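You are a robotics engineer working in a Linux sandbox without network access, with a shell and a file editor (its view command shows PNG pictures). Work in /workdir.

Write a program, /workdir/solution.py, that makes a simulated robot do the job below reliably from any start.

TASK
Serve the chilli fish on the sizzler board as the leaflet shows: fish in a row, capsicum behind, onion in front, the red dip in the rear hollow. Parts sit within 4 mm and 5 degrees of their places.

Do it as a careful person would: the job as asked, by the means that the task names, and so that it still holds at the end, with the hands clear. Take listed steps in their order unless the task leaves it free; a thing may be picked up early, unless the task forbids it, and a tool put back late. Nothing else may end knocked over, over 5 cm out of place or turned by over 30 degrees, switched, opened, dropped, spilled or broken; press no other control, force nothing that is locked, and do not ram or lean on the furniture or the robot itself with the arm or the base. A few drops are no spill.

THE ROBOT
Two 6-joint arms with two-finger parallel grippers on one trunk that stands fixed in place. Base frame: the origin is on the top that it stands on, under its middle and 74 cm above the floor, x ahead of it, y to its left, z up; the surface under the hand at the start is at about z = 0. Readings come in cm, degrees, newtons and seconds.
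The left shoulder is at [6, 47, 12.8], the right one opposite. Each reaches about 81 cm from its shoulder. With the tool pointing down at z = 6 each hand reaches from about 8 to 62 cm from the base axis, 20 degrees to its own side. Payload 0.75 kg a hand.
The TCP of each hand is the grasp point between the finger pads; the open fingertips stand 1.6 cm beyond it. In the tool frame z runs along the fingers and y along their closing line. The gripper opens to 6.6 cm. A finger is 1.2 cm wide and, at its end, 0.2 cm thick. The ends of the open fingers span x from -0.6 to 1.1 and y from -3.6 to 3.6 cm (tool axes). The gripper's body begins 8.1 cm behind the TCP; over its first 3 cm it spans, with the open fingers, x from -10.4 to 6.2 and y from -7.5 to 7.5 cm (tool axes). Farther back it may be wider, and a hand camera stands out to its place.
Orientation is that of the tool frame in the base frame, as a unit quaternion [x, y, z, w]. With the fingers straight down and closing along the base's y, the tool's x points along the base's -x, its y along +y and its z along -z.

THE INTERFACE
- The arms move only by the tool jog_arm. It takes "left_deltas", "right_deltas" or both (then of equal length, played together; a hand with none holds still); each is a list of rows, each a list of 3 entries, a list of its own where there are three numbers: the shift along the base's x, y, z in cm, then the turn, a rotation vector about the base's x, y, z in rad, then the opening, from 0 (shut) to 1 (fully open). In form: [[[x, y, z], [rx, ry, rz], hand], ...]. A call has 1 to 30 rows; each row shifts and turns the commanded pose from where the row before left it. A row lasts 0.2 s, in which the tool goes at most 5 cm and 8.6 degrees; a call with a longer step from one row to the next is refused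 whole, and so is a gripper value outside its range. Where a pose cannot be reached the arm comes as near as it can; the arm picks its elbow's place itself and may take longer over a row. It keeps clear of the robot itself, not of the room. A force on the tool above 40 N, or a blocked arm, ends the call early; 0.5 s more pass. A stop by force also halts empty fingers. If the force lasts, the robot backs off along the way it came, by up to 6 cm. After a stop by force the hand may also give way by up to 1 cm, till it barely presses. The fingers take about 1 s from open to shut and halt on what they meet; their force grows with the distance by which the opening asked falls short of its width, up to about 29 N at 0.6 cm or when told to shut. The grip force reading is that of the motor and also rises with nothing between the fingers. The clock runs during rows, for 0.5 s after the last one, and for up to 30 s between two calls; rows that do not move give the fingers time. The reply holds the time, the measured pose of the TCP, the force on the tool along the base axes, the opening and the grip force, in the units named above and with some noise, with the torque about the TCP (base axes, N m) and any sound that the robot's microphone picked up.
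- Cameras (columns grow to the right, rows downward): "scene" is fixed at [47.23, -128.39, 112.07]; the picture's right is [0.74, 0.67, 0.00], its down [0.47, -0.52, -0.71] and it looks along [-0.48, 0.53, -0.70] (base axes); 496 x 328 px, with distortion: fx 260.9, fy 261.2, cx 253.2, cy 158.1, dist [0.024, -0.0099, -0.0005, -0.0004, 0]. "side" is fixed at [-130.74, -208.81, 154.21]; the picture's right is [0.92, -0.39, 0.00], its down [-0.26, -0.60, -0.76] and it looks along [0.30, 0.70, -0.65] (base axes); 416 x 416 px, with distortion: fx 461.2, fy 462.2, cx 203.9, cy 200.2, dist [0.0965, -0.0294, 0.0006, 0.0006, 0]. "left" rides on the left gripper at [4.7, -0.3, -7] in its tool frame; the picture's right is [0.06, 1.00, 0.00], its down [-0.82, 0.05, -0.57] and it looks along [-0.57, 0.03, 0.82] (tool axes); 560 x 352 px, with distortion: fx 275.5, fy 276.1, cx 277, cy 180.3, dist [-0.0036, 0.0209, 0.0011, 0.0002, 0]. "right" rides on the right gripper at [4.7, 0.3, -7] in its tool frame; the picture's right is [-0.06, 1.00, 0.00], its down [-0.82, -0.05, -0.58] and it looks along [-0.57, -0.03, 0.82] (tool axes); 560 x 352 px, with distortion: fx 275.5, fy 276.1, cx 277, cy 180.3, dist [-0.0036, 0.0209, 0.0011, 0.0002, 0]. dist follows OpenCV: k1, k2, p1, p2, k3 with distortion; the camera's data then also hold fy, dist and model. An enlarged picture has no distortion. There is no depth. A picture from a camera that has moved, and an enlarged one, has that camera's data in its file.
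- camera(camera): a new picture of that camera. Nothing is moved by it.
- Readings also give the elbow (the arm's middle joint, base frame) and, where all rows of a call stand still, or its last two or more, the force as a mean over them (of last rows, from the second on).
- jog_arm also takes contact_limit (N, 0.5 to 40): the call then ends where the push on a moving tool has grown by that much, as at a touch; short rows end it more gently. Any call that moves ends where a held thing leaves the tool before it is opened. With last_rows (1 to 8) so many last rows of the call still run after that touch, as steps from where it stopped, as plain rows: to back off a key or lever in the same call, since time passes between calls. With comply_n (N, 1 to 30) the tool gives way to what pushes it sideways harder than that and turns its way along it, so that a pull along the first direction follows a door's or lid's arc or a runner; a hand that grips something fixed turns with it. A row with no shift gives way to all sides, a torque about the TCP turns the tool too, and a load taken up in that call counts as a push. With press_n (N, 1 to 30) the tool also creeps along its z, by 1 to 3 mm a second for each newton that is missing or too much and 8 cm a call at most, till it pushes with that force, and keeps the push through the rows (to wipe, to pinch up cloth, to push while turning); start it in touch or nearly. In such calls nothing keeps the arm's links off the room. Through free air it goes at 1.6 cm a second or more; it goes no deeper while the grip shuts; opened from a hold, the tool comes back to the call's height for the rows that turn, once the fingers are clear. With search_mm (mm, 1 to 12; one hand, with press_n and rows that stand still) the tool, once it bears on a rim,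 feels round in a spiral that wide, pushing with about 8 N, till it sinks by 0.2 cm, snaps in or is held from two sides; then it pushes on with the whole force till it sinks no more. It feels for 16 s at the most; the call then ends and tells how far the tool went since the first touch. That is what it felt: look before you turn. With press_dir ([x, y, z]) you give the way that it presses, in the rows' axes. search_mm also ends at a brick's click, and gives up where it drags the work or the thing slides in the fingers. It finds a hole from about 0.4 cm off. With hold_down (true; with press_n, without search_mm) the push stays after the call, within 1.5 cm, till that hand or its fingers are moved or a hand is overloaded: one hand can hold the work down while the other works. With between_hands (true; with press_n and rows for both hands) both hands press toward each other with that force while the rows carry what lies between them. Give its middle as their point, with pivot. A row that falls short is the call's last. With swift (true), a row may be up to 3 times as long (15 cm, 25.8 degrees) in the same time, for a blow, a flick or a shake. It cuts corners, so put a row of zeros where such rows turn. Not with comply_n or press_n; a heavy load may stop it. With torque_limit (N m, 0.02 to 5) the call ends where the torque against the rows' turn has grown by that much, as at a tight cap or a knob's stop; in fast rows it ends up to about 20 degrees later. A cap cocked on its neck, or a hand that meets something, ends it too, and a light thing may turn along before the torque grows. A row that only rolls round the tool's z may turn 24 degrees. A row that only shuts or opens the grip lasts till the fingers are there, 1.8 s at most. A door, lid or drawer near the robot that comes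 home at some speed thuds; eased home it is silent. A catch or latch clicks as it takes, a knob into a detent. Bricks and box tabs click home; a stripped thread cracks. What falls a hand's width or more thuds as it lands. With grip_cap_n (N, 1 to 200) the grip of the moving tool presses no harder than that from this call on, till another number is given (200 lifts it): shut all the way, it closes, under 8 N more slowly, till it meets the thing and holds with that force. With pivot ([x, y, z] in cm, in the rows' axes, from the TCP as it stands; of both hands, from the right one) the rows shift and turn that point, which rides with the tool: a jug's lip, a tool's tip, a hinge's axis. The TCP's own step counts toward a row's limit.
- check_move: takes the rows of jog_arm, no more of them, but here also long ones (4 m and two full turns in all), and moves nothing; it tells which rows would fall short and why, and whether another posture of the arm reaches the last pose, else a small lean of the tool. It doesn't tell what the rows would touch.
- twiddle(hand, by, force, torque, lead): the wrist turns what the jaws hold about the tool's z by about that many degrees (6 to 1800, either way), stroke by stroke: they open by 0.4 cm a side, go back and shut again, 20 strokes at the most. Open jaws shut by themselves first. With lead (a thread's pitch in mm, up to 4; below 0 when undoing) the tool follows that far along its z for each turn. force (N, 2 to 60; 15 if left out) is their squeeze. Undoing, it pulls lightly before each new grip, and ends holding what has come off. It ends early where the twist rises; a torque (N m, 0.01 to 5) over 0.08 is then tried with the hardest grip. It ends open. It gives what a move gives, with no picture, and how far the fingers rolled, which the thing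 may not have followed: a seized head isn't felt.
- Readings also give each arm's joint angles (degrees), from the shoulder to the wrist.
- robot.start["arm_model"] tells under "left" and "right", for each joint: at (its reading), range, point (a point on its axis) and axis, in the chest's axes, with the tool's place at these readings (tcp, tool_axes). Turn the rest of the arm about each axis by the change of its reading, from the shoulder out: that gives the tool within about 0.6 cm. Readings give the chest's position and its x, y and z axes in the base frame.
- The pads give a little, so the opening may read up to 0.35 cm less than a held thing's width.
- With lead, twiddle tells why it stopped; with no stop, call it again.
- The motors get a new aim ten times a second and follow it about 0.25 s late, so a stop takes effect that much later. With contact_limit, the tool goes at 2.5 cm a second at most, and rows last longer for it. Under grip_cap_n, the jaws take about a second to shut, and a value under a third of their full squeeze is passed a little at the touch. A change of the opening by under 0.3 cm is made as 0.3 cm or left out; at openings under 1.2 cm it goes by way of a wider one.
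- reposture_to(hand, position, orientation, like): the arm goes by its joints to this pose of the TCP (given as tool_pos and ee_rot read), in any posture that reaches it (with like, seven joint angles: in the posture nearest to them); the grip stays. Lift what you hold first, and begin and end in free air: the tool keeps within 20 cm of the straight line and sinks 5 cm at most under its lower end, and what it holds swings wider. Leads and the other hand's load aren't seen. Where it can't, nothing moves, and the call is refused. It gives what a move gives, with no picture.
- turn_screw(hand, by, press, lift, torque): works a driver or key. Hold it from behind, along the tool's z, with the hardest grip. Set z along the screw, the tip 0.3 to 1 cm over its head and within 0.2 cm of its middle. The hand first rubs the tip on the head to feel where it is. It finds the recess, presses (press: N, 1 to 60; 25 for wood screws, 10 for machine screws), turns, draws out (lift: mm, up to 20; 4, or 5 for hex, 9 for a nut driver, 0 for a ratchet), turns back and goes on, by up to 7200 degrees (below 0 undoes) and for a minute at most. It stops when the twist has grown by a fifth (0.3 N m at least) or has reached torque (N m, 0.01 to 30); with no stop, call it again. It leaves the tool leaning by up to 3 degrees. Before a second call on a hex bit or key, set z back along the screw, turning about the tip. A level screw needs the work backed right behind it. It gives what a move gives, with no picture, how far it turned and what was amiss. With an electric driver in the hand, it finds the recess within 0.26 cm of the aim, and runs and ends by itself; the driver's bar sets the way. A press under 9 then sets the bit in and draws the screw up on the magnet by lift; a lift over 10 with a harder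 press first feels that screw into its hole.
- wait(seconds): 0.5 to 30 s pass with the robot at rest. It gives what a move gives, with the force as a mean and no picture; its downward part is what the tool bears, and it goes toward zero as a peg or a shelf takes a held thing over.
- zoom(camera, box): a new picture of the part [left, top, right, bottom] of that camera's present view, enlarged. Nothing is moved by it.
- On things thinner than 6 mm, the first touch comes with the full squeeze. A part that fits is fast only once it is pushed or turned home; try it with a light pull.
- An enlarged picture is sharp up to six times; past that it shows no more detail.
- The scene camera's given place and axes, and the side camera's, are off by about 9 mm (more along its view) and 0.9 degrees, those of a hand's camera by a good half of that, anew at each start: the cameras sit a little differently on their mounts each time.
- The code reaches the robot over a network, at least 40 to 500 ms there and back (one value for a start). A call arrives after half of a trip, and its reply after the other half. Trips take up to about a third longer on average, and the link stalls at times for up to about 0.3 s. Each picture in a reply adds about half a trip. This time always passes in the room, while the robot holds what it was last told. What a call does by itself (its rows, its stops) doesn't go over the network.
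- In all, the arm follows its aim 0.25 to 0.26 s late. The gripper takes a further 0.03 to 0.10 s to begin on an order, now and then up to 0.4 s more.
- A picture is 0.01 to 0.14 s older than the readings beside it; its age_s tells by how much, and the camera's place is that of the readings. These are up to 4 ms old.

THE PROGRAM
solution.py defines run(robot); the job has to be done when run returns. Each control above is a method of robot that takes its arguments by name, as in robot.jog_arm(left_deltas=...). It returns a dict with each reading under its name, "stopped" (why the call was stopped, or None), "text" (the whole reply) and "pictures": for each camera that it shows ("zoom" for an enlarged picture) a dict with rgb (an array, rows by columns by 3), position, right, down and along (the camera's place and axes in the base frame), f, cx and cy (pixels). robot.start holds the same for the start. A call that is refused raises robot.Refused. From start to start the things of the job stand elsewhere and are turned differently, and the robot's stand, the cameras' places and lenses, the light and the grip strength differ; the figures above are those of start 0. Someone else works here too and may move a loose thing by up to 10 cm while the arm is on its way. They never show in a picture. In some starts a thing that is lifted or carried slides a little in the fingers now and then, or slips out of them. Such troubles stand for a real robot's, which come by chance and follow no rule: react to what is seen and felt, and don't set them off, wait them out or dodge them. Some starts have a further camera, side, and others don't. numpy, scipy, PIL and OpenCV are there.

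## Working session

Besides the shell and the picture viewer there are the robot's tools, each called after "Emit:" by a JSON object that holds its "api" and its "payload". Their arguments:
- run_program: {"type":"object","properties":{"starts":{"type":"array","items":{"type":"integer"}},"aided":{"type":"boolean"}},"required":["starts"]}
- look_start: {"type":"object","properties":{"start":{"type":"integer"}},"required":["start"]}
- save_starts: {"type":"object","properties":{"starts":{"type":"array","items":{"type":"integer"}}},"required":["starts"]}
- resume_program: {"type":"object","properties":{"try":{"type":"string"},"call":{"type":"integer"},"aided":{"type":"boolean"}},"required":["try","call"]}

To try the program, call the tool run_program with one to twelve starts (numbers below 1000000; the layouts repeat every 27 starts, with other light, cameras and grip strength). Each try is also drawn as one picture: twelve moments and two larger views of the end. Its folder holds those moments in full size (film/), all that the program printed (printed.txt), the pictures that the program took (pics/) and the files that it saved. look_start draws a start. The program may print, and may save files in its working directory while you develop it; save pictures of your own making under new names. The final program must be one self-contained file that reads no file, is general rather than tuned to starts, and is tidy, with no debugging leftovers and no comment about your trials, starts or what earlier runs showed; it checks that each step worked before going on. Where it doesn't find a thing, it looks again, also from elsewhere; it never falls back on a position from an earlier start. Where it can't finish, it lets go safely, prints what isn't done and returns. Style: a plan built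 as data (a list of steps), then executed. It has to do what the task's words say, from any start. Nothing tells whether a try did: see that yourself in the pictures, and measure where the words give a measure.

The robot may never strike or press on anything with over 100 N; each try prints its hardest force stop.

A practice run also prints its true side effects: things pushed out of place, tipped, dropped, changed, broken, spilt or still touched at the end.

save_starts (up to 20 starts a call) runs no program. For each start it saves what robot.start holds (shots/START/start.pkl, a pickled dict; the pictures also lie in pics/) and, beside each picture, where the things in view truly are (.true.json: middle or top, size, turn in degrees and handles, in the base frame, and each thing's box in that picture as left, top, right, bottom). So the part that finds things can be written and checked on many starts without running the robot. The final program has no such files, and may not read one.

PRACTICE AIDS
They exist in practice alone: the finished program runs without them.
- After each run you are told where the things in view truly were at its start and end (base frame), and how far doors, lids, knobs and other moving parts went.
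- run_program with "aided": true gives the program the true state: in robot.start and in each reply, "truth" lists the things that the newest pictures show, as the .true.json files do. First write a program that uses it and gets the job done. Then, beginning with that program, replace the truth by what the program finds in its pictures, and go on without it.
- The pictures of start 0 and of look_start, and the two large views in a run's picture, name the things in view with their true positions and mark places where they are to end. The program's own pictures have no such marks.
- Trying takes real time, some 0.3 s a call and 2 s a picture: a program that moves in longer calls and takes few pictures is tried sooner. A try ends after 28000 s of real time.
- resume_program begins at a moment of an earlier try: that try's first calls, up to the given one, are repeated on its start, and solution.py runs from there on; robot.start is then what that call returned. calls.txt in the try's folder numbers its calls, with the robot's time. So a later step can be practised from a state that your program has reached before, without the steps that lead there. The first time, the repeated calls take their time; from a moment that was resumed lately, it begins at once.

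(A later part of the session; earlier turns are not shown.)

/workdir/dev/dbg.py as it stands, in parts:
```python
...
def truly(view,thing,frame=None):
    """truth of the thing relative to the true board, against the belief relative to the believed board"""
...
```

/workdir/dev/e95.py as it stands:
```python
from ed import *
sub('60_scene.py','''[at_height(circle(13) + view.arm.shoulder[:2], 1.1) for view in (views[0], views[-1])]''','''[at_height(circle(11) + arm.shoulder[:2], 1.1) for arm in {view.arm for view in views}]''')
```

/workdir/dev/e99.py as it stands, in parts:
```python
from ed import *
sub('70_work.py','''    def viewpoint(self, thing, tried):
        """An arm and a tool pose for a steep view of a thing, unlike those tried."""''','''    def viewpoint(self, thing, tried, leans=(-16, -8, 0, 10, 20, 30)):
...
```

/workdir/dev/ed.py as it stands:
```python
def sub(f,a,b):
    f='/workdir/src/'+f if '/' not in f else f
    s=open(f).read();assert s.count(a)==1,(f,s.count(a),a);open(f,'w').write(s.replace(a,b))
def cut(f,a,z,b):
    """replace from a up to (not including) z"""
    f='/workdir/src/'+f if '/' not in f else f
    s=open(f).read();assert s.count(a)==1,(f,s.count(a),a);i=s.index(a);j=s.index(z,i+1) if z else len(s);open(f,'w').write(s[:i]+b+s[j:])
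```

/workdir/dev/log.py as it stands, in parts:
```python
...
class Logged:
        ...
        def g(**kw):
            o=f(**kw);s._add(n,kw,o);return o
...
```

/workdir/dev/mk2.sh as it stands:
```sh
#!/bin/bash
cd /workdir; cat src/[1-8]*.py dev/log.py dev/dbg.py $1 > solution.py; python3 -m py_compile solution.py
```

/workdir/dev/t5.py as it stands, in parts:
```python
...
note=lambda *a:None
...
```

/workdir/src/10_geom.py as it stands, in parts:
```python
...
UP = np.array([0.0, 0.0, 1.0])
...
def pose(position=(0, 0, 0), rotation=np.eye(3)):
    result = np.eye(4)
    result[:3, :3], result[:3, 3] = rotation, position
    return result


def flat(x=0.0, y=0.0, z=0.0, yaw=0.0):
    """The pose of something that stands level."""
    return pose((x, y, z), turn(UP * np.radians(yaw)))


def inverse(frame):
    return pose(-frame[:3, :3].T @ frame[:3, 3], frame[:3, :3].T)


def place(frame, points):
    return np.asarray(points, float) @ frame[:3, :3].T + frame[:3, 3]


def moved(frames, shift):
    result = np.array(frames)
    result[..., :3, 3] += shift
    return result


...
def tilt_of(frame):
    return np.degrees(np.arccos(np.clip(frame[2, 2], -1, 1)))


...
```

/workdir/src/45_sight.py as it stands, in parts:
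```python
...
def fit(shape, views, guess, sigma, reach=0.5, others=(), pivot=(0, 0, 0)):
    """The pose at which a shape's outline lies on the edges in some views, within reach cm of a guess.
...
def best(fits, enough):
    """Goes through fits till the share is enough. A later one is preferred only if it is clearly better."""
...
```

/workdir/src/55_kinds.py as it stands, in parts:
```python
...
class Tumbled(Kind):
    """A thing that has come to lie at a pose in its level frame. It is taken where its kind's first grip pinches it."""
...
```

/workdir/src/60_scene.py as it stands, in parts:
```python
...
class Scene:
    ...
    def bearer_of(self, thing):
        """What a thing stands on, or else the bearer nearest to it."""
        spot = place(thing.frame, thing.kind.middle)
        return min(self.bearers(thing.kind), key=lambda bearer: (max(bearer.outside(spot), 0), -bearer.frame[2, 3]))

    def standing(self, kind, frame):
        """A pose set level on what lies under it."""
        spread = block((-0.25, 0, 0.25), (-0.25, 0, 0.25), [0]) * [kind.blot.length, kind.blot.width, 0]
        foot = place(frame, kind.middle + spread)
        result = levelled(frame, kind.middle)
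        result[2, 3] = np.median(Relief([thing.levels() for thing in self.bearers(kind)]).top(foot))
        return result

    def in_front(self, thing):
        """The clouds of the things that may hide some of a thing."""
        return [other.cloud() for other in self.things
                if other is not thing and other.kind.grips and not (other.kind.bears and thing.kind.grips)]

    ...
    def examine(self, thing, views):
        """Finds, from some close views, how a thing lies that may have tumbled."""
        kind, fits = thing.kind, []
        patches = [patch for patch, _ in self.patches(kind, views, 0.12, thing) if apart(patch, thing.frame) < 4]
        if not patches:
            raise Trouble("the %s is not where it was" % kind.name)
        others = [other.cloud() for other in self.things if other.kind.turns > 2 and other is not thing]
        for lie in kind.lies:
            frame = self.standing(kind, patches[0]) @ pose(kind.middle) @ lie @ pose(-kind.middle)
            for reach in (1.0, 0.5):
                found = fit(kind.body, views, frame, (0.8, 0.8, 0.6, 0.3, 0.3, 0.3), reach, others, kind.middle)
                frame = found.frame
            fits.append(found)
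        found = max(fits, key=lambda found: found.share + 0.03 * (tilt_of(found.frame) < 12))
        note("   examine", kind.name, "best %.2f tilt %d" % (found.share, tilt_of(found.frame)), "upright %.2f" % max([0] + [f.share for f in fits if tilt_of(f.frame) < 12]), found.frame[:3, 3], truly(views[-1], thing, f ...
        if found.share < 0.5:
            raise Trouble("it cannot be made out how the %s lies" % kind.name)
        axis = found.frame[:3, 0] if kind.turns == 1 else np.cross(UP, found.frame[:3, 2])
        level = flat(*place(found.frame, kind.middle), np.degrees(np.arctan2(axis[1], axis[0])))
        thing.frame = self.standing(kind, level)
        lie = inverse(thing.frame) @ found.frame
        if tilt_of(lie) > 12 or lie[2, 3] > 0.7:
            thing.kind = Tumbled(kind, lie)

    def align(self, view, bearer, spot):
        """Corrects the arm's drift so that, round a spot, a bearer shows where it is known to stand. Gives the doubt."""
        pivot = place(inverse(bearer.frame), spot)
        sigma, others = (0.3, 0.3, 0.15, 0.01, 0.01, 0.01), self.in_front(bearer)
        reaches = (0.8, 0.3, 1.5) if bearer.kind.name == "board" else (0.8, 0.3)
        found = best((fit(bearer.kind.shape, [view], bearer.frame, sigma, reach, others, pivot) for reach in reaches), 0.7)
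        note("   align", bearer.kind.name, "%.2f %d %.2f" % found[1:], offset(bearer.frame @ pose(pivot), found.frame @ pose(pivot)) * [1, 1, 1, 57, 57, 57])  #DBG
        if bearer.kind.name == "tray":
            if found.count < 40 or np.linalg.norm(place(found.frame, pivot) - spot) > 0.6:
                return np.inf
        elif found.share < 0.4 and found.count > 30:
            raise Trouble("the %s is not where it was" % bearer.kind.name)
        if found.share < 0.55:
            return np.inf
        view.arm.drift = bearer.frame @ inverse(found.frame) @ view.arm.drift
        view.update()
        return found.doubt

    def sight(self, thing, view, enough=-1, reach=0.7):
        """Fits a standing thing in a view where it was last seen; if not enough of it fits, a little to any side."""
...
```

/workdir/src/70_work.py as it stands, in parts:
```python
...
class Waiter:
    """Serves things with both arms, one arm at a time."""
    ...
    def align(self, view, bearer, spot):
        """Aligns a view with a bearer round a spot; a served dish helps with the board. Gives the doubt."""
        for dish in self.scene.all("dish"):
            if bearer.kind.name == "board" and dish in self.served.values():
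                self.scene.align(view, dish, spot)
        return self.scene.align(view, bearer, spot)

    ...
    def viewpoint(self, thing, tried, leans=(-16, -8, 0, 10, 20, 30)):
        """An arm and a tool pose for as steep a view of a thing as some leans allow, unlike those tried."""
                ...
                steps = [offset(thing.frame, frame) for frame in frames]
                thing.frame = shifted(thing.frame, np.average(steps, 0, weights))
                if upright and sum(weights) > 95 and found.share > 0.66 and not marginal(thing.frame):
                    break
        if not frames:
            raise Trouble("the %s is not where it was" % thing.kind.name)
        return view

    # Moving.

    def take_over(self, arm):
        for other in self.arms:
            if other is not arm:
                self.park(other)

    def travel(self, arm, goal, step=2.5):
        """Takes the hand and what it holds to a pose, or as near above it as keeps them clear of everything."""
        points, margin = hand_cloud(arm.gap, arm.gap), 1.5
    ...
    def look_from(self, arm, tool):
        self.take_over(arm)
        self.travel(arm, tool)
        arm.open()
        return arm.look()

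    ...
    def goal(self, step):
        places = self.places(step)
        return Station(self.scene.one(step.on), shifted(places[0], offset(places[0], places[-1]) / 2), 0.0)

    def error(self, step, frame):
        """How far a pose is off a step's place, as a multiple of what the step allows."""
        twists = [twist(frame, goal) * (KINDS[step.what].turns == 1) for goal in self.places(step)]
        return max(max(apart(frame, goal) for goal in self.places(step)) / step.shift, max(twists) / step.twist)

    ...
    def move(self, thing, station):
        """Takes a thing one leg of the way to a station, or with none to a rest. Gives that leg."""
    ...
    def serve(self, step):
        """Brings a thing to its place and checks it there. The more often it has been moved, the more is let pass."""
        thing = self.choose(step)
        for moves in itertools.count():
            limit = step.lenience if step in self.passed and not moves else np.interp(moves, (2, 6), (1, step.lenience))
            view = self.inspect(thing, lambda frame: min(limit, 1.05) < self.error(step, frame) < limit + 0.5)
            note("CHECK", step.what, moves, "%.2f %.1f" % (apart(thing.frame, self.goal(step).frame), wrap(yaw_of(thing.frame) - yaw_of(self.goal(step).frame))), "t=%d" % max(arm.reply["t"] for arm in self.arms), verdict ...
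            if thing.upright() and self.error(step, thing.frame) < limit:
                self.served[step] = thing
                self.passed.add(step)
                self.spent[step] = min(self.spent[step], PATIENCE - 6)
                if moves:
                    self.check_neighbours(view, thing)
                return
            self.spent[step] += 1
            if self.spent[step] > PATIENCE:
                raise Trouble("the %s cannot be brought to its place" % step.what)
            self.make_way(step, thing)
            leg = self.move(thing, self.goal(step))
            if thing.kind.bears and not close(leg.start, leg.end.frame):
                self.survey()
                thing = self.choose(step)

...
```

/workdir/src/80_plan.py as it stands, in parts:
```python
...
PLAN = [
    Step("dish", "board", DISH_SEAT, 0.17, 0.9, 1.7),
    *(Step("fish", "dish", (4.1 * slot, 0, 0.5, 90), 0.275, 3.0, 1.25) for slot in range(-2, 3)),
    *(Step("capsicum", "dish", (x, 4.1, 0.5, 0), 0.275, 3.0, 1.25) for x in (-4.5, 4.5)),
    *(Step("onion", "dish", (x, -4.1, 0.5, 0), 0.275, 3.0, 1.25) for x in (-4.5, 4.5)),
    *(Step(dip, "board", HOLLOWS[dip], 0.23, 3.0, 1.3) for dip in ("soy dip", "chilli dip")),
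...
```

Emit:
{"api": "run_program", "payload": {"starts": [1081,60,67,1088], "aided": true}}

```text
start 1081: the program ran to its end; ended at 1293 s after 895 calls; force stops 0; side effects: none; picture: runs/028_start1081/film.png
truly, at the start (base frame, cm): wooden sizzler board middle [33.7, 3.3, 1.0], turned -92.0 degrees; black sizzler dish middle [38.5, 41.8, 1.4], turned 0.0 degrees; glazed chilli fish piece middle [28.0, -24.4, 1.6], turned -10.0 degrees; glazed chilli fish piece middle [28.2, -30.8, 1.6], turned 15.0 degrees; glazed chilli fish piece middle [28.1, -37.4, 1.6], turned -20.0 degrees; glazed chilli fish piece middle [35.3, -24.6, 1.6], turned 10.0 degrees; glazed chilli fish piece middle [35.5, -31.1, 1.6], turned -5.0 degrees; capsicum chunk middle [43.3, -34.2, 1.3], turned 178.0 degrees; capsicum chunk middle [49.3, -33.5, 1.3], turned 43.0 degrees; red onion chunk middle [49.8, -22.0, 1.3], turned -57.0 degrees; red onion chunk middle [47.1, -28.6, 1.3], turned -179.0 degrees; glass of chilli dip middle [48.3, 30.3, 2.1], turned -90.0 degrees; glass of soy dip middle [39.3, 30.3, 2.1], turned -90.0 degrees; lime half middle [30.0, 30.3, 1.5], turned -90.0 degrees; black handled serving spoon middle [43.1, -39.4, 1.1], turned -180.0 degrees; white food tray middle [38.5, -31.6, 0.7], turned -90.0 degrees
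truly, at the end (base frame, cm): wooden sizzler board middle [33.7, 3.3, 1.0], turned -92.0 degrees; black sizzler dish middle [38.5, 41.8, 1.4], turned 0.0 degrees; glazed chilli fish piece middle [28.0, -24.4, 1.6], turned -10.0 degrees; glazed chilli fish piece middle [28.2, -30.8, 1.6], turned 15.0 degrees; glazed chilli fish piece middle [28.1, -37.4, 1.6], turned -20.0 degrees; glazed chilli fish piece middle [35.3, -24.6, 1.6], turned 10.0 degrees; glazed chilli fish piece middle [35.5, -31.1, 1.6], turned -5.0 degrees; capsicum chunk middle [43.3, -34.2, 1.3], turned 178.0 degrees; capsicum chunk middle [49.3, -33.5, 1.3], turned 43.0 degrees; red onion chunk middle [47.1, -28.6, 1.3], turned -179.0 degrees; glass of chilli dip middle [39.9, -10.9, 3.4], turned -144.0 degrees; glass of soy dip middle [33.2, -10.6, 3.1], turned -141.0 degrees; lime half middle [30.0, 30.3, 1.5], turned -90.0 degrees; black handled serving spoon middle [43.1, -39.4, 1.1], turned -180.0 degrees; grey serving tray middle [38.5, 38.2, 0.7], turned -90.0 degrees; white food tray middle [38.5, -31.6, 0.7], turned -90.0 degrees

start 60: the program ran to its end; ended at 1225 s after 896 calls; force stops 0; side effects: none; picture: runs/028_start60/film.png
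truly, at the start (base frame, cm): wooden sizzler board middle [31.6, -1.9, 1.0], turned -94.0 degrees; black sizzler dish middle [33.0, 36.9, 1.4], turned 1.0 degrees; glazed chilli fish piece middle [22.9, -30.6, 1.6], turned -9.0 degrees; glazed chilli fish piece middle [23.2, -37.0, 1.6], turned 16.0 degrees; glazed chilli fish piece middle [23.2, -43.6, 1.6], turned -19.0 degrees; glazed chilli fish piece middle [30.2, -30.6, 1.6], turned 11.0 degrees; glazed chilli fish piece middle [30.5, -37.1, 1.6], turned -4.0 degrees; capsicum chunk middle [36.9, -30.0, 1.3], turned -74.0 degrees; capsicum chunk middle [38.2, -36.5, 1.3], turned -168.0 degrees; red onion chunk middle [42.8, -29.3, 1.3], turned -122.0 degrees; red onion chunk middle [43.5, -36.3, 1.3], turned -99.0 degrees; glass of chilli dip middle [42.9, 25.5, 2.1], turned -89.0 degrees; glass of soy dip middle [33.9, 25.4, 2.1], turned -89.0 degrees; lime half middle [24.6, 25.3, 1.5], turned -89.0 degrees; black handled serving spoon middle [38.2, -45.3, 1.1], turned -179.0 degrees; white food tray middle [33.6, -37.6, 0.7], turned -89.0 degrees
truly, at the end (base frame, cm): wooden sizzler board middle [31.6, -1.9, 1.0], turned -94.0 degrees; black sizzler dish middle [33.0, 36.9, 1.4], turned 1.0 degrees; glazed chilli fish piece middle [22.9, -30.6, 1.6], turned -9.0 degrees; glazed chilli fish piece middle [23.2, -37.0, 1.6], turned 16.0 degrees; glazed chilli fish piece middle [23.2, -43.6, 1.6], turned -19.0 degrees; glazed chilli fish piece middle [30.2, -30.6, 1.6], turned 11.0 degrees; glazed chilli fish piece middle [30.5, -37.1, 1.6], turned -4.0 degrees; capsicum chunk middle [36.9, -30.0, 1.3], turned -74.0 degrees; capsicum chunk middle [38.2, -36.5, 1.3], turned -168.0 degrees; red onion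 chunk middle [42.8, -29.3, 1.3], turned -122.0 degrees; red onion chunk middle [43.5, -36.3, 1.3], turned -99.0 degrees; glass of chilli dip middle [37.3, -16.2, 3.1], turned 161.0 degrees; glass of soy dip middle [30.4, -15.8, 3.1], turned 164.0 degrees; lime half middle [24.6, 25.3, 1.5], turned -89.0 degrees; black handled serving spoon middle [38.2, -45.3, 1.1], turned -179.0 degrees; white food tray middle [33.6, -37.6, 0.7], turned -89.0 degrees

start 67: the program ran to its end; ended at 1521 s after 1026 calls; force stops 0; side effects: none; picture: runs/028_start67/film.png
truly, at the start (base frame, cm): wooden sizzler board middle [30.8, -2.3, 1.0], turned -84.0 degrees; black sizzler dish middle [32.6, 38.3, 1.4], turned -9.0 degrees; glazed chilli fish piece middle [22.0, -28.3, 1.6], turned -10.0 degrees; glazed chilli fish piece middle [22.2, -34.7, 1.6], turned 15.0 degrees; glazed chilli fish piece middle [22.0, -41.3, 1.6], turned -20.0 degrees; glazed chilli fish piece middle [29.3, -26.8, 1.6], turned -101.0 degrees; glazed chilli fish piece middle [29.5, -35.0, 1.6], turned -5.0 degrees; capsicum chunk middle [36.4, -26.6, 1.3], turned -138.0 degrees; capsicum chunk middle [35.5, -37.8, 1.3], turned 141.0 degrees; red onion chunk middle [42.5, -28.0, 1.3], turned -75.0 degrees; red onion chunk middle [42.2, -37.2, 1.3], turned -86.0 degrees; glass of chilli dip middle [40.6, 25.4, 2.1], turned -99.0 degrees; glass of soy dip middle [31.7, 26.8, 2.1], turned -99.0 degrees; lime half middle [22.5, 28.2, 1.5], turned -99.0 degrees; black handled serving spoon middle [37.0, -43.3, 1.1], turned -180.0 degrees; white food tray middle [32.5, -35.5, 0.7], turned -90.0 degrees
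truly, at the end (base frame, cm): wooden sizzler board middle [30.8, -2.2, 1.0], turned -84.0 degrees; black sizzler dish middle [32.6, 38.3, 1.4], turned -9.0 degrees; glazed chilli fish piece middle [22.0, -28.3, 1.6], turned -10.0 degrees; glazed chilli fish piece middle [22.2, -34.7, 1.6], turned 15.0 degrees; glazed chilli fish piece middle [22.0, -41.3, 1.6], turned -20.0 degrees; glazed chilli fish piece middle [29.3, -26.8, 1.6], turned -101.0 degrees; glazed chilli fish piece middle [29.5, -35.0, 1.6], turned -5.0 degrees; capsicum chunk middle [36.4, -26.6, 1.3], turned -138.0 degrees; capsicum chunk middle [35.5, -37.8, 1.3], turned 141.0 degrees; red onion chunk middle [42.5, -28.0, 1.3], turned -75.0 degrees; red onion chunk middle [42.2, -37.2, 1.3], turned -86.0 degrees; glass of chilli dip middle [39.0, -15.1, 3.3], turned 31.0 degrees; glass of soy dip middle [32.1, -15.8, 3.1], turned 169.0 degrees; lime half middle [22.5, 28.2, 1.5], turned -99.0 degrees; black handled serving spoon middle [37.0, -43.3, 1.1], turned -180.0 degrees; white food tray middle [32.5, -35.5, 0.7], turned -90.0 degrees

start 1088: the program ran to its end; ended at 1434 s after 848 calls; force stops 0; side effects: none; picture: runs/028_start1088/film.png
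truly, at the start (base frame, cm): wooden sizzler board middle [30.1, -2.9, 1.0], turned -92.0 degrees; black sizzler dish middle [33.6, 38.7, 1.4], turned -10.0 degrees; glazed chilli fish piece middle [22.0, -28.3, 1.6], turned -10.0 degrees; glazed chilli fish piece middle [22.2, -34.7, 1.6], turned 15.0 degrees; glazed chilli fish piece middle [22.0, -41.3, 1.6], turned -20.0 degrees; glazed chilli fish piece middle [29.3, -28.5, 1.6], turned 10.0 degrees; glazed chilli fish piece middle [29.5, -35.0, 1.6], turned -5.0 degrees; capsicum chunk middle [42.9, -35.5, 1.3], turned 78.0 degrees; capsicum chunk middle [33.5, -49.2, 0.9], turned -109.0 degrees; red onion chunk middle [35.3, -25.4, 1.3], turned -151.0 degrees; red onion chunk middle [36.9, -35.2, 1.3], turned 178.0 degrees; glass of chilli dip middle [41.2, 25.6, 2.1], turned -100.0 degrees; glass of soy dip middle [32.4, 27.2, 2.1], turned -100.0 degrees; lime half middle [23.2, 28.9, 1.5], turned -100.0 degrees; black handled serving spoon middle [37.0, -43.3, 1.1], turned -180.0 degrees; white food tray middle [32.5, -35.5, 0.7], turned -90.0 degrees
truly, at the end (base frame, cm): wooden sizzler board middle [30.2, -2.8, 1.0], turned -92.0 degrees; black sizzler dish middle [33.6, 38.7, 1.4], turned -10.0 degrees; glazed chilli fish piece middle [22.0, -28.3, 1.6], turned -10.0 degrees; glazed chilli fish piece middle [22.2, -34.7, 1.6], turned 15.0 degrees; glazed chilli fish piece middle [22.0, -41.3, 1.6], turned -20.0 degrees; glazed chilli fish piece middle [29.3, -28.5, 1.6], turned 10.0 degrees; glazed chilli fish piece middle [29.5, -35.0, 1.6], turned -5.0 degrees; capsicum chunk middle [42.9, -35.5, 1.3], turned 78.0 degrees; capsicum chunk middle [33.5, -49.2, 0.9], turned -109.0 degrees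; red onion chunk middle [35.3, -25.4, 1.3], turned -151.0 degrees; red onion chunk middle [36.9, -35.2, 1.3], turned 178.0 degrees; glass of chilli dip middle [36.7, -16.9, 3.3], turned -170.0 degrees; glass of soy dip middle [29.7, -16.8, 3.1], turned 111.0 degrees; lime half middle [23.2, 28.9, 1.5], turned -100.0 degrees; black handled serving spoon middle [37.0, -43.3, 1.1], turned -180.0 degrees; white food tray middle [32.5, -35.5, 0.7], turned -90.0 degrees
```

```bash
cd /workdir; for r in runs/028_*; do echo == $r; grep -E "SAMPLE|SLANT|no view|TROUBLE|CRASH" $r/notes.txt | awk '/SAMPLE/{printf "\n%s %s top %s %s %s %s ::",$2,$4,$7,$8,$9,$10;next} /SLANT/{printf " [%s %s/%s %s]",$7,$9,$10,$12;next}{print}'; echo; done
```

```text
== runs/028_start1081

soy 0 top 0.16 (-0.1 0.1 0.0|0|0) :: [42 0.94/48 2.4] [41 0.86/50 0.8] [52 0.89/46 2.2] [52 0.86/45 2.2] [62 0.75/42 2.0] [63 0.76/41 0.3]
soy 0.42 top 0.06 (0.1 -0.0 0.0|0|0) :: [42 0.95/48 2.3] [41 0.84/50 0.7] [52 0.90/48 0.7] [52 0.81/45 0.4] [63 0.79/41 2.5] [63 0.79/41 0.5]
soy 0 top 0.19 (-0.1 0.2 0.0|0|0) :: [42 0.94/48 2.3] [41 0.83/50 0.8] [52 0.89/48 0.6] [52 0.86/45 2.3] [63 0.76/41 2.7] [62 0.76/41 0.4]
soy 0.36 top 0.06 (0.1 -0.0 0.0|0|0) :: [41 0.95/48 2.4] [41 0.86/50 0.6] [52 0.89/47 0.6] [52 0.80/46 0.4] [62 0.77/41 2.5] [63 0.77/41 0.5]
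soy 0.48 top 0.37 (-0.2 0.5 -0.3|0|12) :: [42 0.87/48 11.8] [42 0.91/50 7.5] [53 0.88/49 9.5] [53 0.70/46 7.9] [64 0.63/44 9.4] [64 0.74/35 11.4]
soy 0 top 0.23 (-0.1 0.4 -0.3|0|10) :: [43 0.92/48 9.9] [42 0.93/50 6.2] [53 0.90/48 7.9] [53 0.67/46 6.4] [63 0.70/41 7.3] [64 0.58/38 6.1]
soy 0.40 top 0.18 (0.1 0.3 0.0|0|0) :: [41 0.94/48 2.4] [41 0.84/50 0.9] [52 0.88/46 2.2] [52 0.78/46 0.3] [63 0.77/41 2.6] [63 0.78/41 0.5]
chilli 0 top 0.06 (-0.0 0.1 0.0|0|0) :: [41 0.99/47 1.3] [41 0.93/47 0.9] [52 0.95/45 0.5] [52 0.91/44 0.7] [62 0.90/41 0.3] [62 0.95/41 0.2]
chilli 0.42 top 0.12 (0.2 0.1 0.0|0|0) :: [42 0.99/47 1.1] [42 0.92/48 0.8] [52 0.95/45 0.5] [53 0.99/44 1.1] [63 0.97/40 0.4] [63 0.97/40 0.1]
chilli 0 top 0.11 (0.1 -0.0 0.0|0|0) :: [42 0.99/47 1.2] [42 0.91/49 0.7] [53 0.95/45 0.4] [52 0.92/44 0.6] [63 0.91/40 0.1] [63 0.98/40 0.1]
chilli 0.36 top 0.39 (0.4 0.2 -0.2|0|11) :: [41 0.99/50 9.9] [41 0.93/47 11.6] [52 0.67/44 8.9] [52 0.97/47 10.5] [62 0.94/44 10.6] [63 0.93/41 11.2]
chilli 0.48 top 0.19 (0.2 -0.1 -0.2|0|10) :: [42 0.97/47 10.9] [42 0.97/45 10.5] [52 0.51/42 6.7] [53 0.95/44 10.3] [63 0.96/38 10.4] [63 0.49/34 8.1]TROUBLE chilli dip the chilli dip is not where it was

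== runs/028_start1088

soy 0 top 0.14 (0.0 0.1 0.0|0|0) :: [42 0.87/49 0.4] [42 0.89/48 2.4] [52 0.80/46 0.8] [52 0.85/46 1.2] [62 0.79/42 0.8] [63 0.78/42 3.1]
soy 0.42 top 0.08 (0.0 -0.0 0.0|0|0) :: [42 0.92/48 2.2] [41 0.86/50 0.4] [52 0.91/47 0.4] [53 0.80/47 0.9] [63 0.75/42 2.3] [63 0.76/42 0.8]
soy 0 top 0.16 (0.1 -0.0 0.0|0|0) :: [41 0.85/49 0.6] [43 0.87/47 2.6] [52 0.86/45 2.1] [52 0.84/46 1.0] [62 0.78/43 0.6] [63 0.77/42 2.5]
soy 0.36 top 0.09 (-0.2 -0.0 0.0|0|0) :: [42 0.88/49 0.4] [42 0.89/48 2.4] [52 0.80/46 0.8] [52 0.85/46 1.0] [62 0.78/42 0.7] [63 0.77/42 2.5]
soy 0.48 top 0.14 (0.0 -0.0 0.0|0|0) :: [42 0.87/49 0.4] [42 0.87/47 2.6] [52 0.80/46 0.8] [52 0.85/47 1.0] [62 0.79/42 0.7] [62 0.77/42 2.5]
soy 0 top 0.11 (0.0 -0.0 0.0|0|0) :: [41 0.87/50 0.5] [42 0.88/49 2.5] [52 0.81/46 0.7] [53 0.84/45 2.4] [62 0.79/43 0.7] [63 0.76/42 2.8]
soy 0.40 top 0.13 (0.1 0.1 -0.2|0|7) :: [42 0.90/46 9.4] [42 0.88/48 7.7] [53 0.87/46 6.1] [52 0.81/44 6.5] [63 0.59/41 2.7] [64 0.69/39 6.6]
chilli 0 top 0.11 (0.1 0.2 0.0|0|0) :: [41 0.99/48 1.2] [42 0.92/49 0.6] [52 0.97/45 0.6] [52 0.92/44 0.7] [63 0.92/42 1.1] [51 0.86/36 1.6]
chilli 0.42 top 0.11 (-0.2 0.2 -0.3|0|8) :: [43 0.98/45 7.8] [42 0.92/49 6.9] [54 0.94/46 7.0] [53 0.87/46 7.9] [63 0.86/43 8.4] [54 0.95/31 8.6]
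chilli 0 top 0.25 (-0.0 0.2 0.0|0|0) :: [41 0.99/48 1.9] [40 0.91/48 0.5] [51 0.95/46 0.7] [51 0.89/46 2.0] [62 0.83/42 2.3] [48 0.83/40 3.0]
chilli 0.36 top 0.20 (-0.2 -0.2 -0.4|0|11) :: [42 0.96/47 10.5] [42 0.98/44 10.1] [51 0.45/43 0.6] [52 0.94/45 10.2] [63 0.96/41 10.4] [55 0.52/40 1.1]TROUBLE chilli dip the chilli dip is not where it was

== runs/028_start60

soy 0 top 0.15 (-0.1 -0.0 0.0|0|0) :: [42 0.94/49 2.3] [41 0.87/50 1.3] [52 0.89/46 1.0] [52 0.80/47 0.8] [62 0.78/41 3.1] [63 0.78/42 0.8]
soy 0.42 top 0.08 (-0.1 -0.0 -0.2|0|7) :: [43 0.85/47 9.0] [42 0.91/49 7.0] [53 0.74/47 3.1] [53 0.82/47 4.5] [63 0.77/43 4.5] [64 0.78/44 7.4]
soy 0 top 0.15 (-0.1 0.1 0.0|0|0) :: [42 0.94/49 2.2] [41 0.86/50 1.1] [52 0.90/45 2.5] [52 0.81/46 0.7] [62 0.78/41 3.2] [63 0.78/42 0.7]
soy 0.36 top 0.15 (-0.1 -0.0 0.0|0|0) :: [42 0.94/49 2.3] [41 0.86/50 1.3] [52 0.87/47 1.1] [52 0.83/47 0.7] [62 0.79/42 3.2] [63 0.77/42 0.7]
soy 0.48 top 0.13 (0.0 0.2 0.0|0|0) :: [42 0.94/49 2.4] [41 0.86/50 1.4] [51 0.88/47 1.1] [52 0.80/47 0.6] [62 0.78/41 3.2] [64 0.76/41 0.7]
soy 0 top 0.04 (0.1 -0.0 0.0|0|0) :: [42 0.94/49 2.5] [41 0.86/50 1.2] [52 0.88/47 1.3] [52 0.80/46 0.7] [62 0.77/42 3.2] [63 0.80/42 0.5]
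soy 0.40 top 0.12 (0.1 -0.0 0.0|0|0) :: [42 0.94/49 2.5] [41 0.86/50 1.4] [52 0.88/47 1.0] [52 0.80/46 0.7] [62 0.76/41 3.1] [63 0.76/42 0.8]
chilli 0 top 0.04 (-0.0 0.1 0.0|0|0) :: [42 0.99/47 2.0] [42 0.92/48 1.0] [53 0.96/45 1.2] [53 0.91/45 2.5] [63 0.90/41 2.8] [56 0.86/32 3.4]
chilli 0.42 top 0.22 (0.2 -0.1 0.0|0|0) :: [42 0.99/47 1.6] [42 0.92/48 0.6] [52 0.96/45 0.5] [53 0.92/46 1.7] [62 0.92/40 1.9] [56 0.84/31 2.1]
chilli 0 top 0.11 (-0.1 0.2 0.0|0|0) :: [42 0.99/47 1.2] [42 0.92/48 0.5] [53 0.96/45 0.1] [53 0.98/44 1.3] [63 0.95/41 0.1] [63 0.97/40 0.5]
chilli 0.36 top 0.17 (0.1 -0.1 0.0|0|0) :: [42 0.99/47 1.2] [42 0.92/47 0.7] [52 0.96/45 0.1] [53 0.91/46 1.3] [62 0.90/40 1.5] [56 0.73/32 2.9]TROUBLE chilli dip the chilli dip is not where it was

== runs/028_start67

soy 0 top 0.10 (-0.1 -0.0 0.0|0|0) :: [41 0.94/49 2.8] [41 0.87/50 0.5] [52 0.90/47 0.6] [52 0.86/46 2.6] [62 0.76/41 2.8] [63 0.77/42 0.6]
soy 0.42 top 0.12 (0.1 0.1 0.0|0|0) :: [42 0.93/49 2.6] [41 0.91/48 3.2] [52 0.90/47 0.8] [51 0.86/46 3.0] [62 0.77/43 0.6] [62 0.76/42 0.7]
soy 0 top 0.08 (-0.0 -0.0 0.0|0|0) :: [40 0.94/49 2.9] [42 0.93/48 3.1] [51 0.90/47 0.6] [51 0.80/46 0.1] [62 0.72/41 1.7] [63 0.76/42 0.4]
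soy 0.36 top 0.09 (-0.1 0.1 -0.1|0|8) :: [42 0.93/47 8.9] [42 0.93/49 7.6] [52 0.72/47 3.5] [52 0.87/47 4.8] [63 0.79/45 5.2] [63 0.78/43 7.5]
soy 0.48 top 0.16 (0.0 -0.1 0.0|0|0) :: [40 0.95/48 2.8] [41 0.91/48 3.4] [52 0.89/47 0.6] [51 0.79/46 0.2] [62 0.77/41 2.8] [62 0.75/42 0.4]
soy 0 top 0.01 (-0.0 0.1 0.0|0|0) :: [41 0.95/48 2.7] [42 0.92/48 3.3] [52 0.90/47 0.7] [51 0.80/46 0.2] [63 0.73/41 2.1] [62 0.76/42 0.6]
soy 0.40 top 0.16 (-0.2 0.1 0.0|0|0) :: [41 0.94/49 2.7] [41 0.89/48 0.5] [52 0.90/47 0.6] [51 0.80/46 0.2] [62 0.75/41 2.7] [62 0.77/42 0.6]
chilli 0 top 0.11 (0.1 -0.0 0.0|0|0) :: [42 0.99/48 1.5] [42 0.95/47 0.6] [52 0.96/44 0.4] [53 0.98/44 1.2] [63 0.96/40 0.2] [63 0.89/42 0.5]
chilli 0.42 top 0.07 (0.1 0.1 0.0|0|0) :: [41 0.97/48 1.3] [42 0.98/47 1.1] [52 0.97/45 0.6] [53 0.97/44 1.0] [63 0.94/40 0.5] [63 0.93/40 0.3]
chilli 0 top 0.07 (-0.1 0.0 0.0|0|0) :: [41 0.99/48 1.3] [42 0.94/47 0.7] [52 0.97/45 0.4] [52 0.93/45 0.7] [63 0.92/40 0.5] [48 0.89/43 1.0]
chilli 0.36 top 0.17 (-0.1 0.1 0.0|0|0) :: [41 0.99/49 1.3] [42 0.94/47 0.8] [52 0.96/45 0.4] [53 0.98/45 1.0] [63 0.96/40 0.3] [63 0.93/40 0.3]
chilli 0.48 top 0.32 (-0.2 -0.3 -0.4|0|12) :: [44 0.66/36 4.4] [42 0.92/48 11.6] [53 0.91/47 11.7] [48 0.97/38 12.1] [47 0.95/29 10.9] [65 0.88/42 12.3]
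chilli 0 top 0.15 (0.1 -0.0 0.0|0|0) :: [42 0.99/47 1.5] [42 0.94/47 0.6] [52 0.96/45 0.3] [52 0.93/45 0.7] [64 0.93/40 0.8] [48 0.86/42 1.0]
chilli 0.40 top 0.11 (-0.1 0.0 -0.2|0|7) :: [41 0.99/47 7.9] [43 0.97/47 6.6] [53 0.97/45 6.4] [53 0.98/42 7.8] [63 0.94/36 7.2] [64 0.91/41 6.7]
```

```bash
cd /workdir; for r in runs/028_start{60,1081,1088}; do echo == $r; grep -B9 -A3 "TROUBLE" $r/notes.txt | cut -c1-200; grep -E "CHECK|FINAL" $r/notes.txt | tail -5; done
```

```text
== runs/028_start60
   align board 0.94 57 0.07 [-0.12  0.18 -0.02 -0.03 -0.02  0.04]
   measure chilli dip 0.82 51 0.01 [ 37.62 -16.17   1.5 ] -49.1 TRUE-est [-0.01  0.09  0.2 ] yaw -98.0 tilt 12 pic 800
   align board 0.93 61 0.08 [ 0.11 -0.17  0.03 -0.02  0.03  0.11]
   measure chilli dip 0.89 51 0.01 [ 37.58 -16.16   1.46] -49.1 TRUE-est [0.03 0.08 0.24] yaw -98.0 tilt 12 pic 802
LEG right [0.  0.  3.3] 5.60 tip 2.20 lean 0 cost 5.0 [ 37.6  -16.17] -> [ 37.41 -16.19   1.4 ] -49 tilt 0
   align board 0.92 52 0.10 [-0.09  0.15 -0.02 -0.07 -0.06  0.06]
   home chilli dip 0.58 51 0.04 [ 37.62 -16.24   1.36] -49.1 TRUE-est [-0.01  0.16  0.34] yaw -98.0 tilt 12 pic 804
   align board 0.77 29 0.13 [ 0.01  0.03  0.01  0.27  0.13 -0.2 ]
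   home chilli dip 0.44 52 0.04 [ 37.63 -16.18   1.43] -49.1 TRUE-est [-0.02  0.1   0.27] yaw -98.0 tilt 12 pic 807
TROUBLE chilli dip the chilli dip is not where it was
keep board [0.84]
keep tray [0.94 0.74]
keep dish [0.91]
CHECK chilli dip 0 0.35 80.3 t=1183 (-0.3 -0.2 -0.3|0|12)
CHECK chilli dip 1 0.11 30.0 t=1213 (0.1 -0.1 0.0|0|0)
CHECK soy dip 0 0.13 37.0 t=1214 (0.1 -0.0 0.0|0|0)
CHECK chilli dip 0 0.10 30.0 t=1216 (0.1 -0.1 0.0|0|0)
FINAL so(0.1 -0.0 0.0|0|0) ch(0.1 -0.1 0.0|0|0) t=1224 spent 4 cpu 62
== runs/028_start1081
   align board 0.98 55 0.07 [ 0.01  0.01  0.   -0.03 -0.01  0.05]
   measure chilli dip 0.87 51 0.01 [ 40.02 -11.13   1.35] -46.7 TRUE-est [-0.02 -0.01  0.35] yaw -97.0 tilt 10 pic 849
LEG right [0.  0.  3.3] 5.60 tip 2.20 lean 0 cost 5.0 [ 40.02 -11.12] -> [ 40.11 -10.96   1.4 ] -61 tilt 0
   align board 0.92 51 0.10 [ 0.01  0.03  0.   -0.   -0.01  0.01]
   home chilli dip 0.69 51 0.03 [ 40.1  -11.28   1.3 ] -46.7 TRUE-est [-0.11  0.14  0.4 ] yaw -97.0 tilt 10 pic 851
   align board 0.98 21 0.13 [-0.07  0.15 -0.04 -0.01  0.02  0.1 ]
   home chilli dip 0.46 51 0.03 [ 40.07 -11.31   1.36] -46.7 TRUE-est [-0.08  0.18  0.34] yaw -97.0 tilt 10 pic 854
   align board 0.75 16 0.14 [-0.06  0.16 -0.04  0.06 -0.02 -0.05]
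   home chilli dip 0.41 50 0.03 [ 40.09 -11.34   1.39] -46.7 TRUE-est [-0.09  0.2   0.31] yaw -97.0 tilt 10 pic 856
TROUBLE chilli dip the chilli dip is not where it was
keep board [0.93]
keep tray [0.97 0.95]
keep dish [0.98]
CHECK soy dip 0 0.14 15.0 t=565 (0.1 0.3 0.0|0|0)
CHECK chilli dip 0 0.20 109.6 t=1276 (0.2 -0.1 -0.2|0|10)
CHECK soy dip 0 0.13 5.8 t=1282 (0.1 0.2 0.0|0|0)
CHECK chilli dip 0 0.22 109.6 t=1285 (0.2 -0.1 -0.2|0|10)
FINAL so(0.1 0.2 0.0|0|0) ch(0.2 -0.1 -0.2|0|10) t=1292 spent 3 cpu 56
== runs/028_start1088
   align board 0.95 57 0.08 [-0.04 -0.15  0.02  0.02  0.06  0.01]
   measure chilli dip 0.86 51 0.01 [ 36.16 -16.53   1.38] -47.0 TRUE-est [-0.02  0.1   0.42] yaw 149.0 tilt 13 pic 721
LEG right [0.  0.  3.3] 5.60 tip 2.20 lean 0 cost 5.0 [ 36.18 -16.55] -> [ 36.27 -16.39   1.4 ] -46 tilt 0
   align board 0.94 50 0.10 [-0.01  0.16 -0.02  0.02 -0.04 -0.03]
   home chilli dip 0.56 51 0.04 [ 36.17 -16.54   1.36] -47.0 TRUE-est [-0.02  0.11  0.44] yaw 149.0 tilt 13 pic 723
   align board 0.86 27 0.13 [0.09 0.02 0.02 0.18 0.19 0.03]
   home chilli dip 0.47 51 0.05 [ 36.13 -16.46   1.43] -47.0 TRUE-est [0.01 0.03 0.37] yaw 149.0 tilt 13 pic 727
   align board 0.93 21 0.14 [ 0.01 -0.07  0.02  0.12  0.11 -0.06]
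   home chilli dip 0.45 52 0.05 [ 36.13 -16.43   1.46] -47.0 TRUE-est [0.01 0.   0.34] yaw 149.0 tilt 13 pic 729
TROUBLE chilli dip the chilli dip is not where it was
keep board [0.82]
keep tray [0.92 0.82]
keep dish [0.93]
CHECK chilli dip 1 12.81 91.4 t=1376 far
CHECK chilli dip 2 0.06 -150.0 t=1419 (0.1 0.2 -0.2|0|6)
CHECK soy dip 0 0.13 13.2 t=1421 (0.2 0.2 0.0|0|0)
CHECK chilli dip 0 0.05 -150.0 t=1423 (0.1 0.2 -0.2|0|6)
FINAL so(0.2 0.2 0.0|0|0) ch(0.1 0.2 -0.2|0|6) t=1433 spent 5 cpu 64
```

```bash
cd /workdir; r=runs/028_start1088; awk '/TROUBLE/{f=1} f' $r/notes.txt | grep -vE "^keep|^find" | cut -c1-190 | head -90
```

```text
TROUBLE chilli dip the chilli dip is not where it was
SURVEY, missing []
   align board 0.96 42 0.07 [ 0.08 -0.17  0.03 -0.12 -0.03  0.24]
   measure chilli dip 0.79 51 0.01 [ 36.16 -16.32   1.6 ] -0.0 TRUE-est [ 0.07 -0.02  0.2 ] yaw 102.2 tilt 13 pic 785
   align board 0.96 51 0.06 [ 0.13  0.03  0.09  0.25  0.09 -0.62]
   measure chilli dip 0.81 51 0.01 [ 36.18 -16.36   1.5 ] -0.0 TRUE-est [0.05 0.02 0.3 ] yaw 102.2 tilt 13 pic 787
   examine chilli dip best 0.77 tilt 11 upright 0.77 [ 35.93 -16.02   2.18] TRUE-est [ 0.1  -0.04 -0.34] yaw 122.6 tilt 13 pic 791
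CHECK chilli dip 0 0.36 126.8 t=1337 (-0.4 -0.2 -0.4|0|13)
LEG right [-0.   -0.12  4.01] 5.50 tip 3.36 lean 5 cost 5.1 [ 36.24 -16.47] -> [ 42.1  -28.76  -0.15] 0 tilt 11
   align board 0.98 97 0.05 [-0.    0.01  0.04 -0.15 -0.2   0.07]
   home chilli dip 0.82 51 0.03 [ 36.23 -16.49   1.26] 21.8 TRUE-est [-0.01  0.14 -0.09] yaw 80.4 tilt 13 pic 793
   align board 0.99 81 0.06 [-0.03  0.05  0.   -0.21 -0.02  0.17]
   home chilli dip 0.90 51 0.04 [ 36.26 -16.52   1.3 ] 30.2 TRUE-est [-0.03  0.18 -0.13] yaw 72.1 tilt 13 pic 797
   align board 1.01 39 0.06 [ 0.01  0.08  0.01  0.06  0.04 -0.12]
   home chilli dip 0.96 51 0.04 [ 36.25 -16.5    1.27] 33.1 TRUE-est [-0.03  0.16 -0.1 ] yaw 69.1 tilt 13 pic 800
  at Room(opening=0.7, keep=0.35, cost=0.0) [ 0.03 -0.01 -0.13 -0.    0.   -0.  ] [-0.7 -1.4 -0.9]
  shut 5.49 5.50 8.60
   feel 0.94 51 0.03 [ 0.08  0.04  0.14 -1.35  1.76  0.53] tilt 2.0 gap 5.49 TRUE-est [ 0.07  0.25 -0.4 ] yaw 71.5 tilt 13 pic 804
   feel 0.97 51 0.03 [0.09 0.04 0.07 0.25 1.6  0.23] tilt 11.0 gap 5.49 TRUE-est [ 0.19  0.41 -0.68] yaw 72.6 tilt 2 pic 806
   align tray 0.76 16 0.09 [ 0.31  0.01  0.02  0.11 -0.15  0.05]
  put [-0.13 -0.21 -2.55 -0.37  0.13 -0.22] -0.00
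   feel 0.96 51 0.03 [0.09 0.03 0.07 0.44 1.59 0.22] tilt 11.6 gap 5.49 TRUE-est [ 0.18  0.47 -0.7 ] yaw 71.8 tilt 1 pic 808
   align tray 0.92 19 0.09 [ 0.34 -0.01  0.03  0.11 -0.18  0.09]
  put [ 0.06 -0.01 -2.64  0.23 -0.39 -0.01] -0.01
   feel 0.98 51 0.03 [ 0.09  0.05 -0.06 -0.07  1.45  0.2 ] tilt 11.7 gap 5.49 TRUE-est [ 0.16  0.44 -0.53] yaw 72.1 tilt 2 pic 810
   align tray 0.82 26 0.11 [ 0.32  0.03  0.04  0.07 -0.25  0.29]
  put [ 0.04 -0.02 -0.61 -0.04 -0.03  0.21] 0.01
  set [-0.08 -0.01 -0.4  -0.27  0.19 -0.19] [-1.5  0.5  9.6] drop 0.00
   align tray 0.91 36 0.08 [ 0.29 -0.03  0.01  0.17 -0.29  0.17]
   measure chilli dip 0.97 51 0.01 [ 42.12 -28.25   0.42] -0.4 TRUE-est [ 0.25  0.23 -0.02] yaw 72.6 tilt 0 pic 816
CHECK chilli dip 1 12.81 91.4 t=1376 far
LEG right [0.  0.  3.3] 5.60 tip 2.20 lean 0 cost 5.0 [ 42.12 -28.25] -> [ 36.44 -16.77   1.4 ] 118 tilt 0
   home chilli dip 0.95 51 0.03 [ 42.14 -28.19   0.41] -0.4 TRUE-est [ 0.23  0.18 -0.01] yaw 72.6 tilt 0 pic 818
   home chilli dip 0.98 51 0.02 [ 42.17 -28.21   0.49] -0.4 TRUE-est [ 0.2   0.19 -0.09] yaw 72.6 tilt 0 pic 821
   home chilli dip 0.98 51 0.02 [ 42.15 -28.23   0.45] -0.4 TRUE-est [ 0.21  0.2  -0.05] yaw 72.6 tilt 0 pic 823
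  at Room(opening=0.7, keep=0.35, cost=0.0) [-0.02  0.09  0.03  0.    0.   -0.01] [-1.4 -1.   0.5]
  shut 5.35 5.60 9.20
   feel 0.97 47 0.02 [-0.06 -0.03  0.12  0.35 -0.77  0.  ] tilt 0.6 gap 5.35 TRUE-est [ 0.24  0.3  -0.17] yaw 72.5 tilt 1 pic 827
   feel 0.83 45 0.02 [ 0.07 -0.02  0.16 -1.01  0.58  0.  ] tilt 0.9 gap 5.35 TRUE-est [-0.03 -0.01 -0.24] yaw 72.1 tilt 1 pic 829
   align board 0.95 50 0.04 [ 0.23 -0.07  0.03 -0.04  0.06 -0.01]
  put [ 0.2   0.21 -2.01 -0.38  0.02  0.62] 0.00
   feel 0.82 46 0.02 [ 0.05 -0.    0.14 -0.85  0.17 -0.  ] tilt 0.8 gap 5.35 TRUE-est [ 0.28 -0.02 -0.2 ] yaw 72.3 tilt 1 pic 831
   align board 0.96 49 0.03 [ 0.01 -0.04  0.01 -0.04  0.02 -0.12]
  put [ 0.01 -0.19 -2.   -0.26 -0.09 -0.26] 0.00
   feel 0.96 48 0.02 [ 0.    0.04  0.04 -0.11 -0.88 -0.  ] tilt 1.3 gap 5.35 TRUE-est [ 0.23 -0.14 -0.14] yaw 72.2 tilt 0 pic 833
   align board 0.96 41 0.04 [-0.02  0.04  0.01  0.03  0.04  0.04]
  put [ 0.05  0.09 -0.83  0.27  0.24 -0.19] 0.00
  set [ 0.19 -0.28 -0.19 -0.12  0.42 -0.27] [-0.4  2.5  4.9] drop 0.00
   align board 1.01 48 0.06 [-0.03 -0.1   0.04  0.1   0.06 -0.33]
   measure chilli dip 0.96 51 0.01 [ 36.41 -16.71   1.45] 118.2 TRUE-est [ 0.21 -0.13  0.15] yaw 72.0 tilt 6 pic 841
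CHECK chilli dip 2 0.06 -150.0 t=1419 (0.1 0.2 -0.2|0|6)
ROUND
   align board 0.99 53 0.08 [-0.03  0.1   0.13 -0.03  0.02  0.02]
   measure soy dip 0.99 51 0.01 [ 29.4  -16.67   1.32] -78.6 TRUE-est [ 0.23 -0.09  0.08] yaw -170.2 tilt 0 pic 843
CHECK soy dip 0 0.13 13.2 t=1421 (0.2 0.2 0.0|0|0)
   align board 0.98 49 0.06 [ 0.03 -0.1  -0.03 -0.04 -0.07 -0.03]
   measure chilli dip 0.96 51 0.01 [ 36.42 -16.73   1.43] 118.2 TRUE-est [ 0.2  -0.11  0.17] yaw 72.0 tilt 6 pic 845
CHECK chilli dip 0 0.05 -150.0 t=1423 (0.1 0.2 -0.2|0|6)
FINAL so(0.2 0.2 0.0|0|0) ch(0.1 0.2 -0.2|0|6) t=1433 spent 5 cpu 64
```

```bash
cd /workdir; cat > dev/e100.py <<'E'
from ed import *
sub('60_scene.py','''        axis = found.frame[:3, 0] if kind.turns == 1 else np.cross(UP, found.frame[:3, 2])
        level = flat(*place(found.frame, kind.middle), np.degrees(np.arctan2(axis[1], axis[0])))
        thing.frame = self.standing(kind, level)
        lie = inverse(thing.frame) @ found.frame
        if tilt_of(lie) > 12 or lie[2, 3] > 0.7:
            thing.kind = Tumbled(kind, lie)
''','''        lie = self.lay(thing, found.frame)
        if tilt_of(lie) > 12 or lie[2, 3] > 0.7:
            thing.kind = Tumbled(kind, lie)

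    def lay(self, thing, frame):
        """Gives a thing the level frame that lies under a pose. Gives that pose in this frame."""
        axis = frame[:3, 0] if thing.kind.turns == 1 else np.cross(UP, frame[:3, 2])
        level = flat(*place(frame, thing.kind.middle), np.degrees(np.arctan2(axis[1], axis[0])))
        thing.frame = self.standing(thing.kind, level)
        return inverse(thing.frame) @ frame
''')
sub('60_scene.py','''        reaches = (0.8, 0.3, 1.5) if bearer.kind.name == "board" else (0.8, 0.3)
        found = best((fit(bearer.kind.shape, [view], bearer.frame, sigma, reach, others, pivot) for reach in reaches), 0.7)
''','''        fits = (fit(bearer.kind.shape, [view], bearer.frame, sigma, reach, others, pivot) for reach in (0.8, 0.3, 1.5))
        found = best(itertools.islice(fits, 2), 0.7)
        if bearer.kind.name == "board" and found.count > 20:
            found = best(itertools.chain([found], fits), 0.7)
''')
sub('70_work.py','''    # Moving.
''','''    def check_level(self, thing):
        """Looks at a glass from a slant, for one that leans on its hollow's edge seems from above to be in place."""
        kind, tried, fits, sigma = thing.kind, [], [], (0.4, 0.4, 0.3, 0.15, 0.15, 0.001)
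        while len(tried) < 3:
            arm, self.aim = self.viewpoint(thing, tried, leans=[20])
            tried.append(self.aim)
            view = self.look_from(arm, self.aim)
            self.align(view, self.scene.bearer_of(thing), place(thing.frame, kind.middle))
            guess = self.scene.sight(thing, view, 0.68).frame
            found = fit(kind.shape, [view], guess, sigma, 0.4, self.scene.in_front(thing), kind.middle)
            note("   LEVEL", kind.name, "%.2f %d %.2f" % found[1:], "tilt %.1f" % tilt_of(found.frame), truly(view, thing, found.frame))  #DBG
            if found.share > 0.75:
                if tilt_of(found.frame) < 4:
                    return
                fits.append(found)
        if fits:
            thing.kind = Tumbled(kind, self.scene.lay(thing, best(fits, 1).frame))

    # Moving.
''')
sub('70_work.py','''            note("CHECK", step.what''','''            if isinstance(thing.kind.shape, Dip) and self.error(step, thing.frame) < 4:
                self.check_level(thing)
            note("CHECK", step.what''')
E
PYTHONPATH=dev python3 dev/e100.py
cat > dev/x14.py <<'E'
PLAN[:]=[s for s in PLAN if 'dip' in s.what or s.what in('dish','lime')]
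_serve=Waiter.serve
DONE=collections.Counter()
def _sv(s,step):
    if 'dip' not in step.what or DONE[step]>=3: return _serve(s,step)
    DONE[step]+=1
    _serve(s,step);thing=s.served.pop(step)
    rng=np.random.default_rng(int(abs(thing.frame[0,3])*10000))
    a=rng.uniform(0,6.3);g=s.goal(step);g=g._replace(frame=moved(g.frame,.5*np.array([np.cos(a),np.sin(a),0])))
    note('SPOIL');s.move(thing,g)
    _serve(s,step);s.spent[step]=DONE[step]
    if DONE[step]<3: del s.served[step]
Waiter.serve=_sv
E
dev/mk2.sh dev/x14.py; awk 'length>120 && !/#DBG/ {print FILENAME": "FNR": "length}' src/*.py
```

```text
src/20_arm.py: 173: 124
src/30_view.py: 28: 121
src/55_kinds.py: 23: 121
src/55_kinds.py: 44: 123
src/55_kinds.py: 161: 122
src/55_kinds.py: 163: 122
src/60_scene.py: 202: 121
src/65_route.py: 34: 123
```

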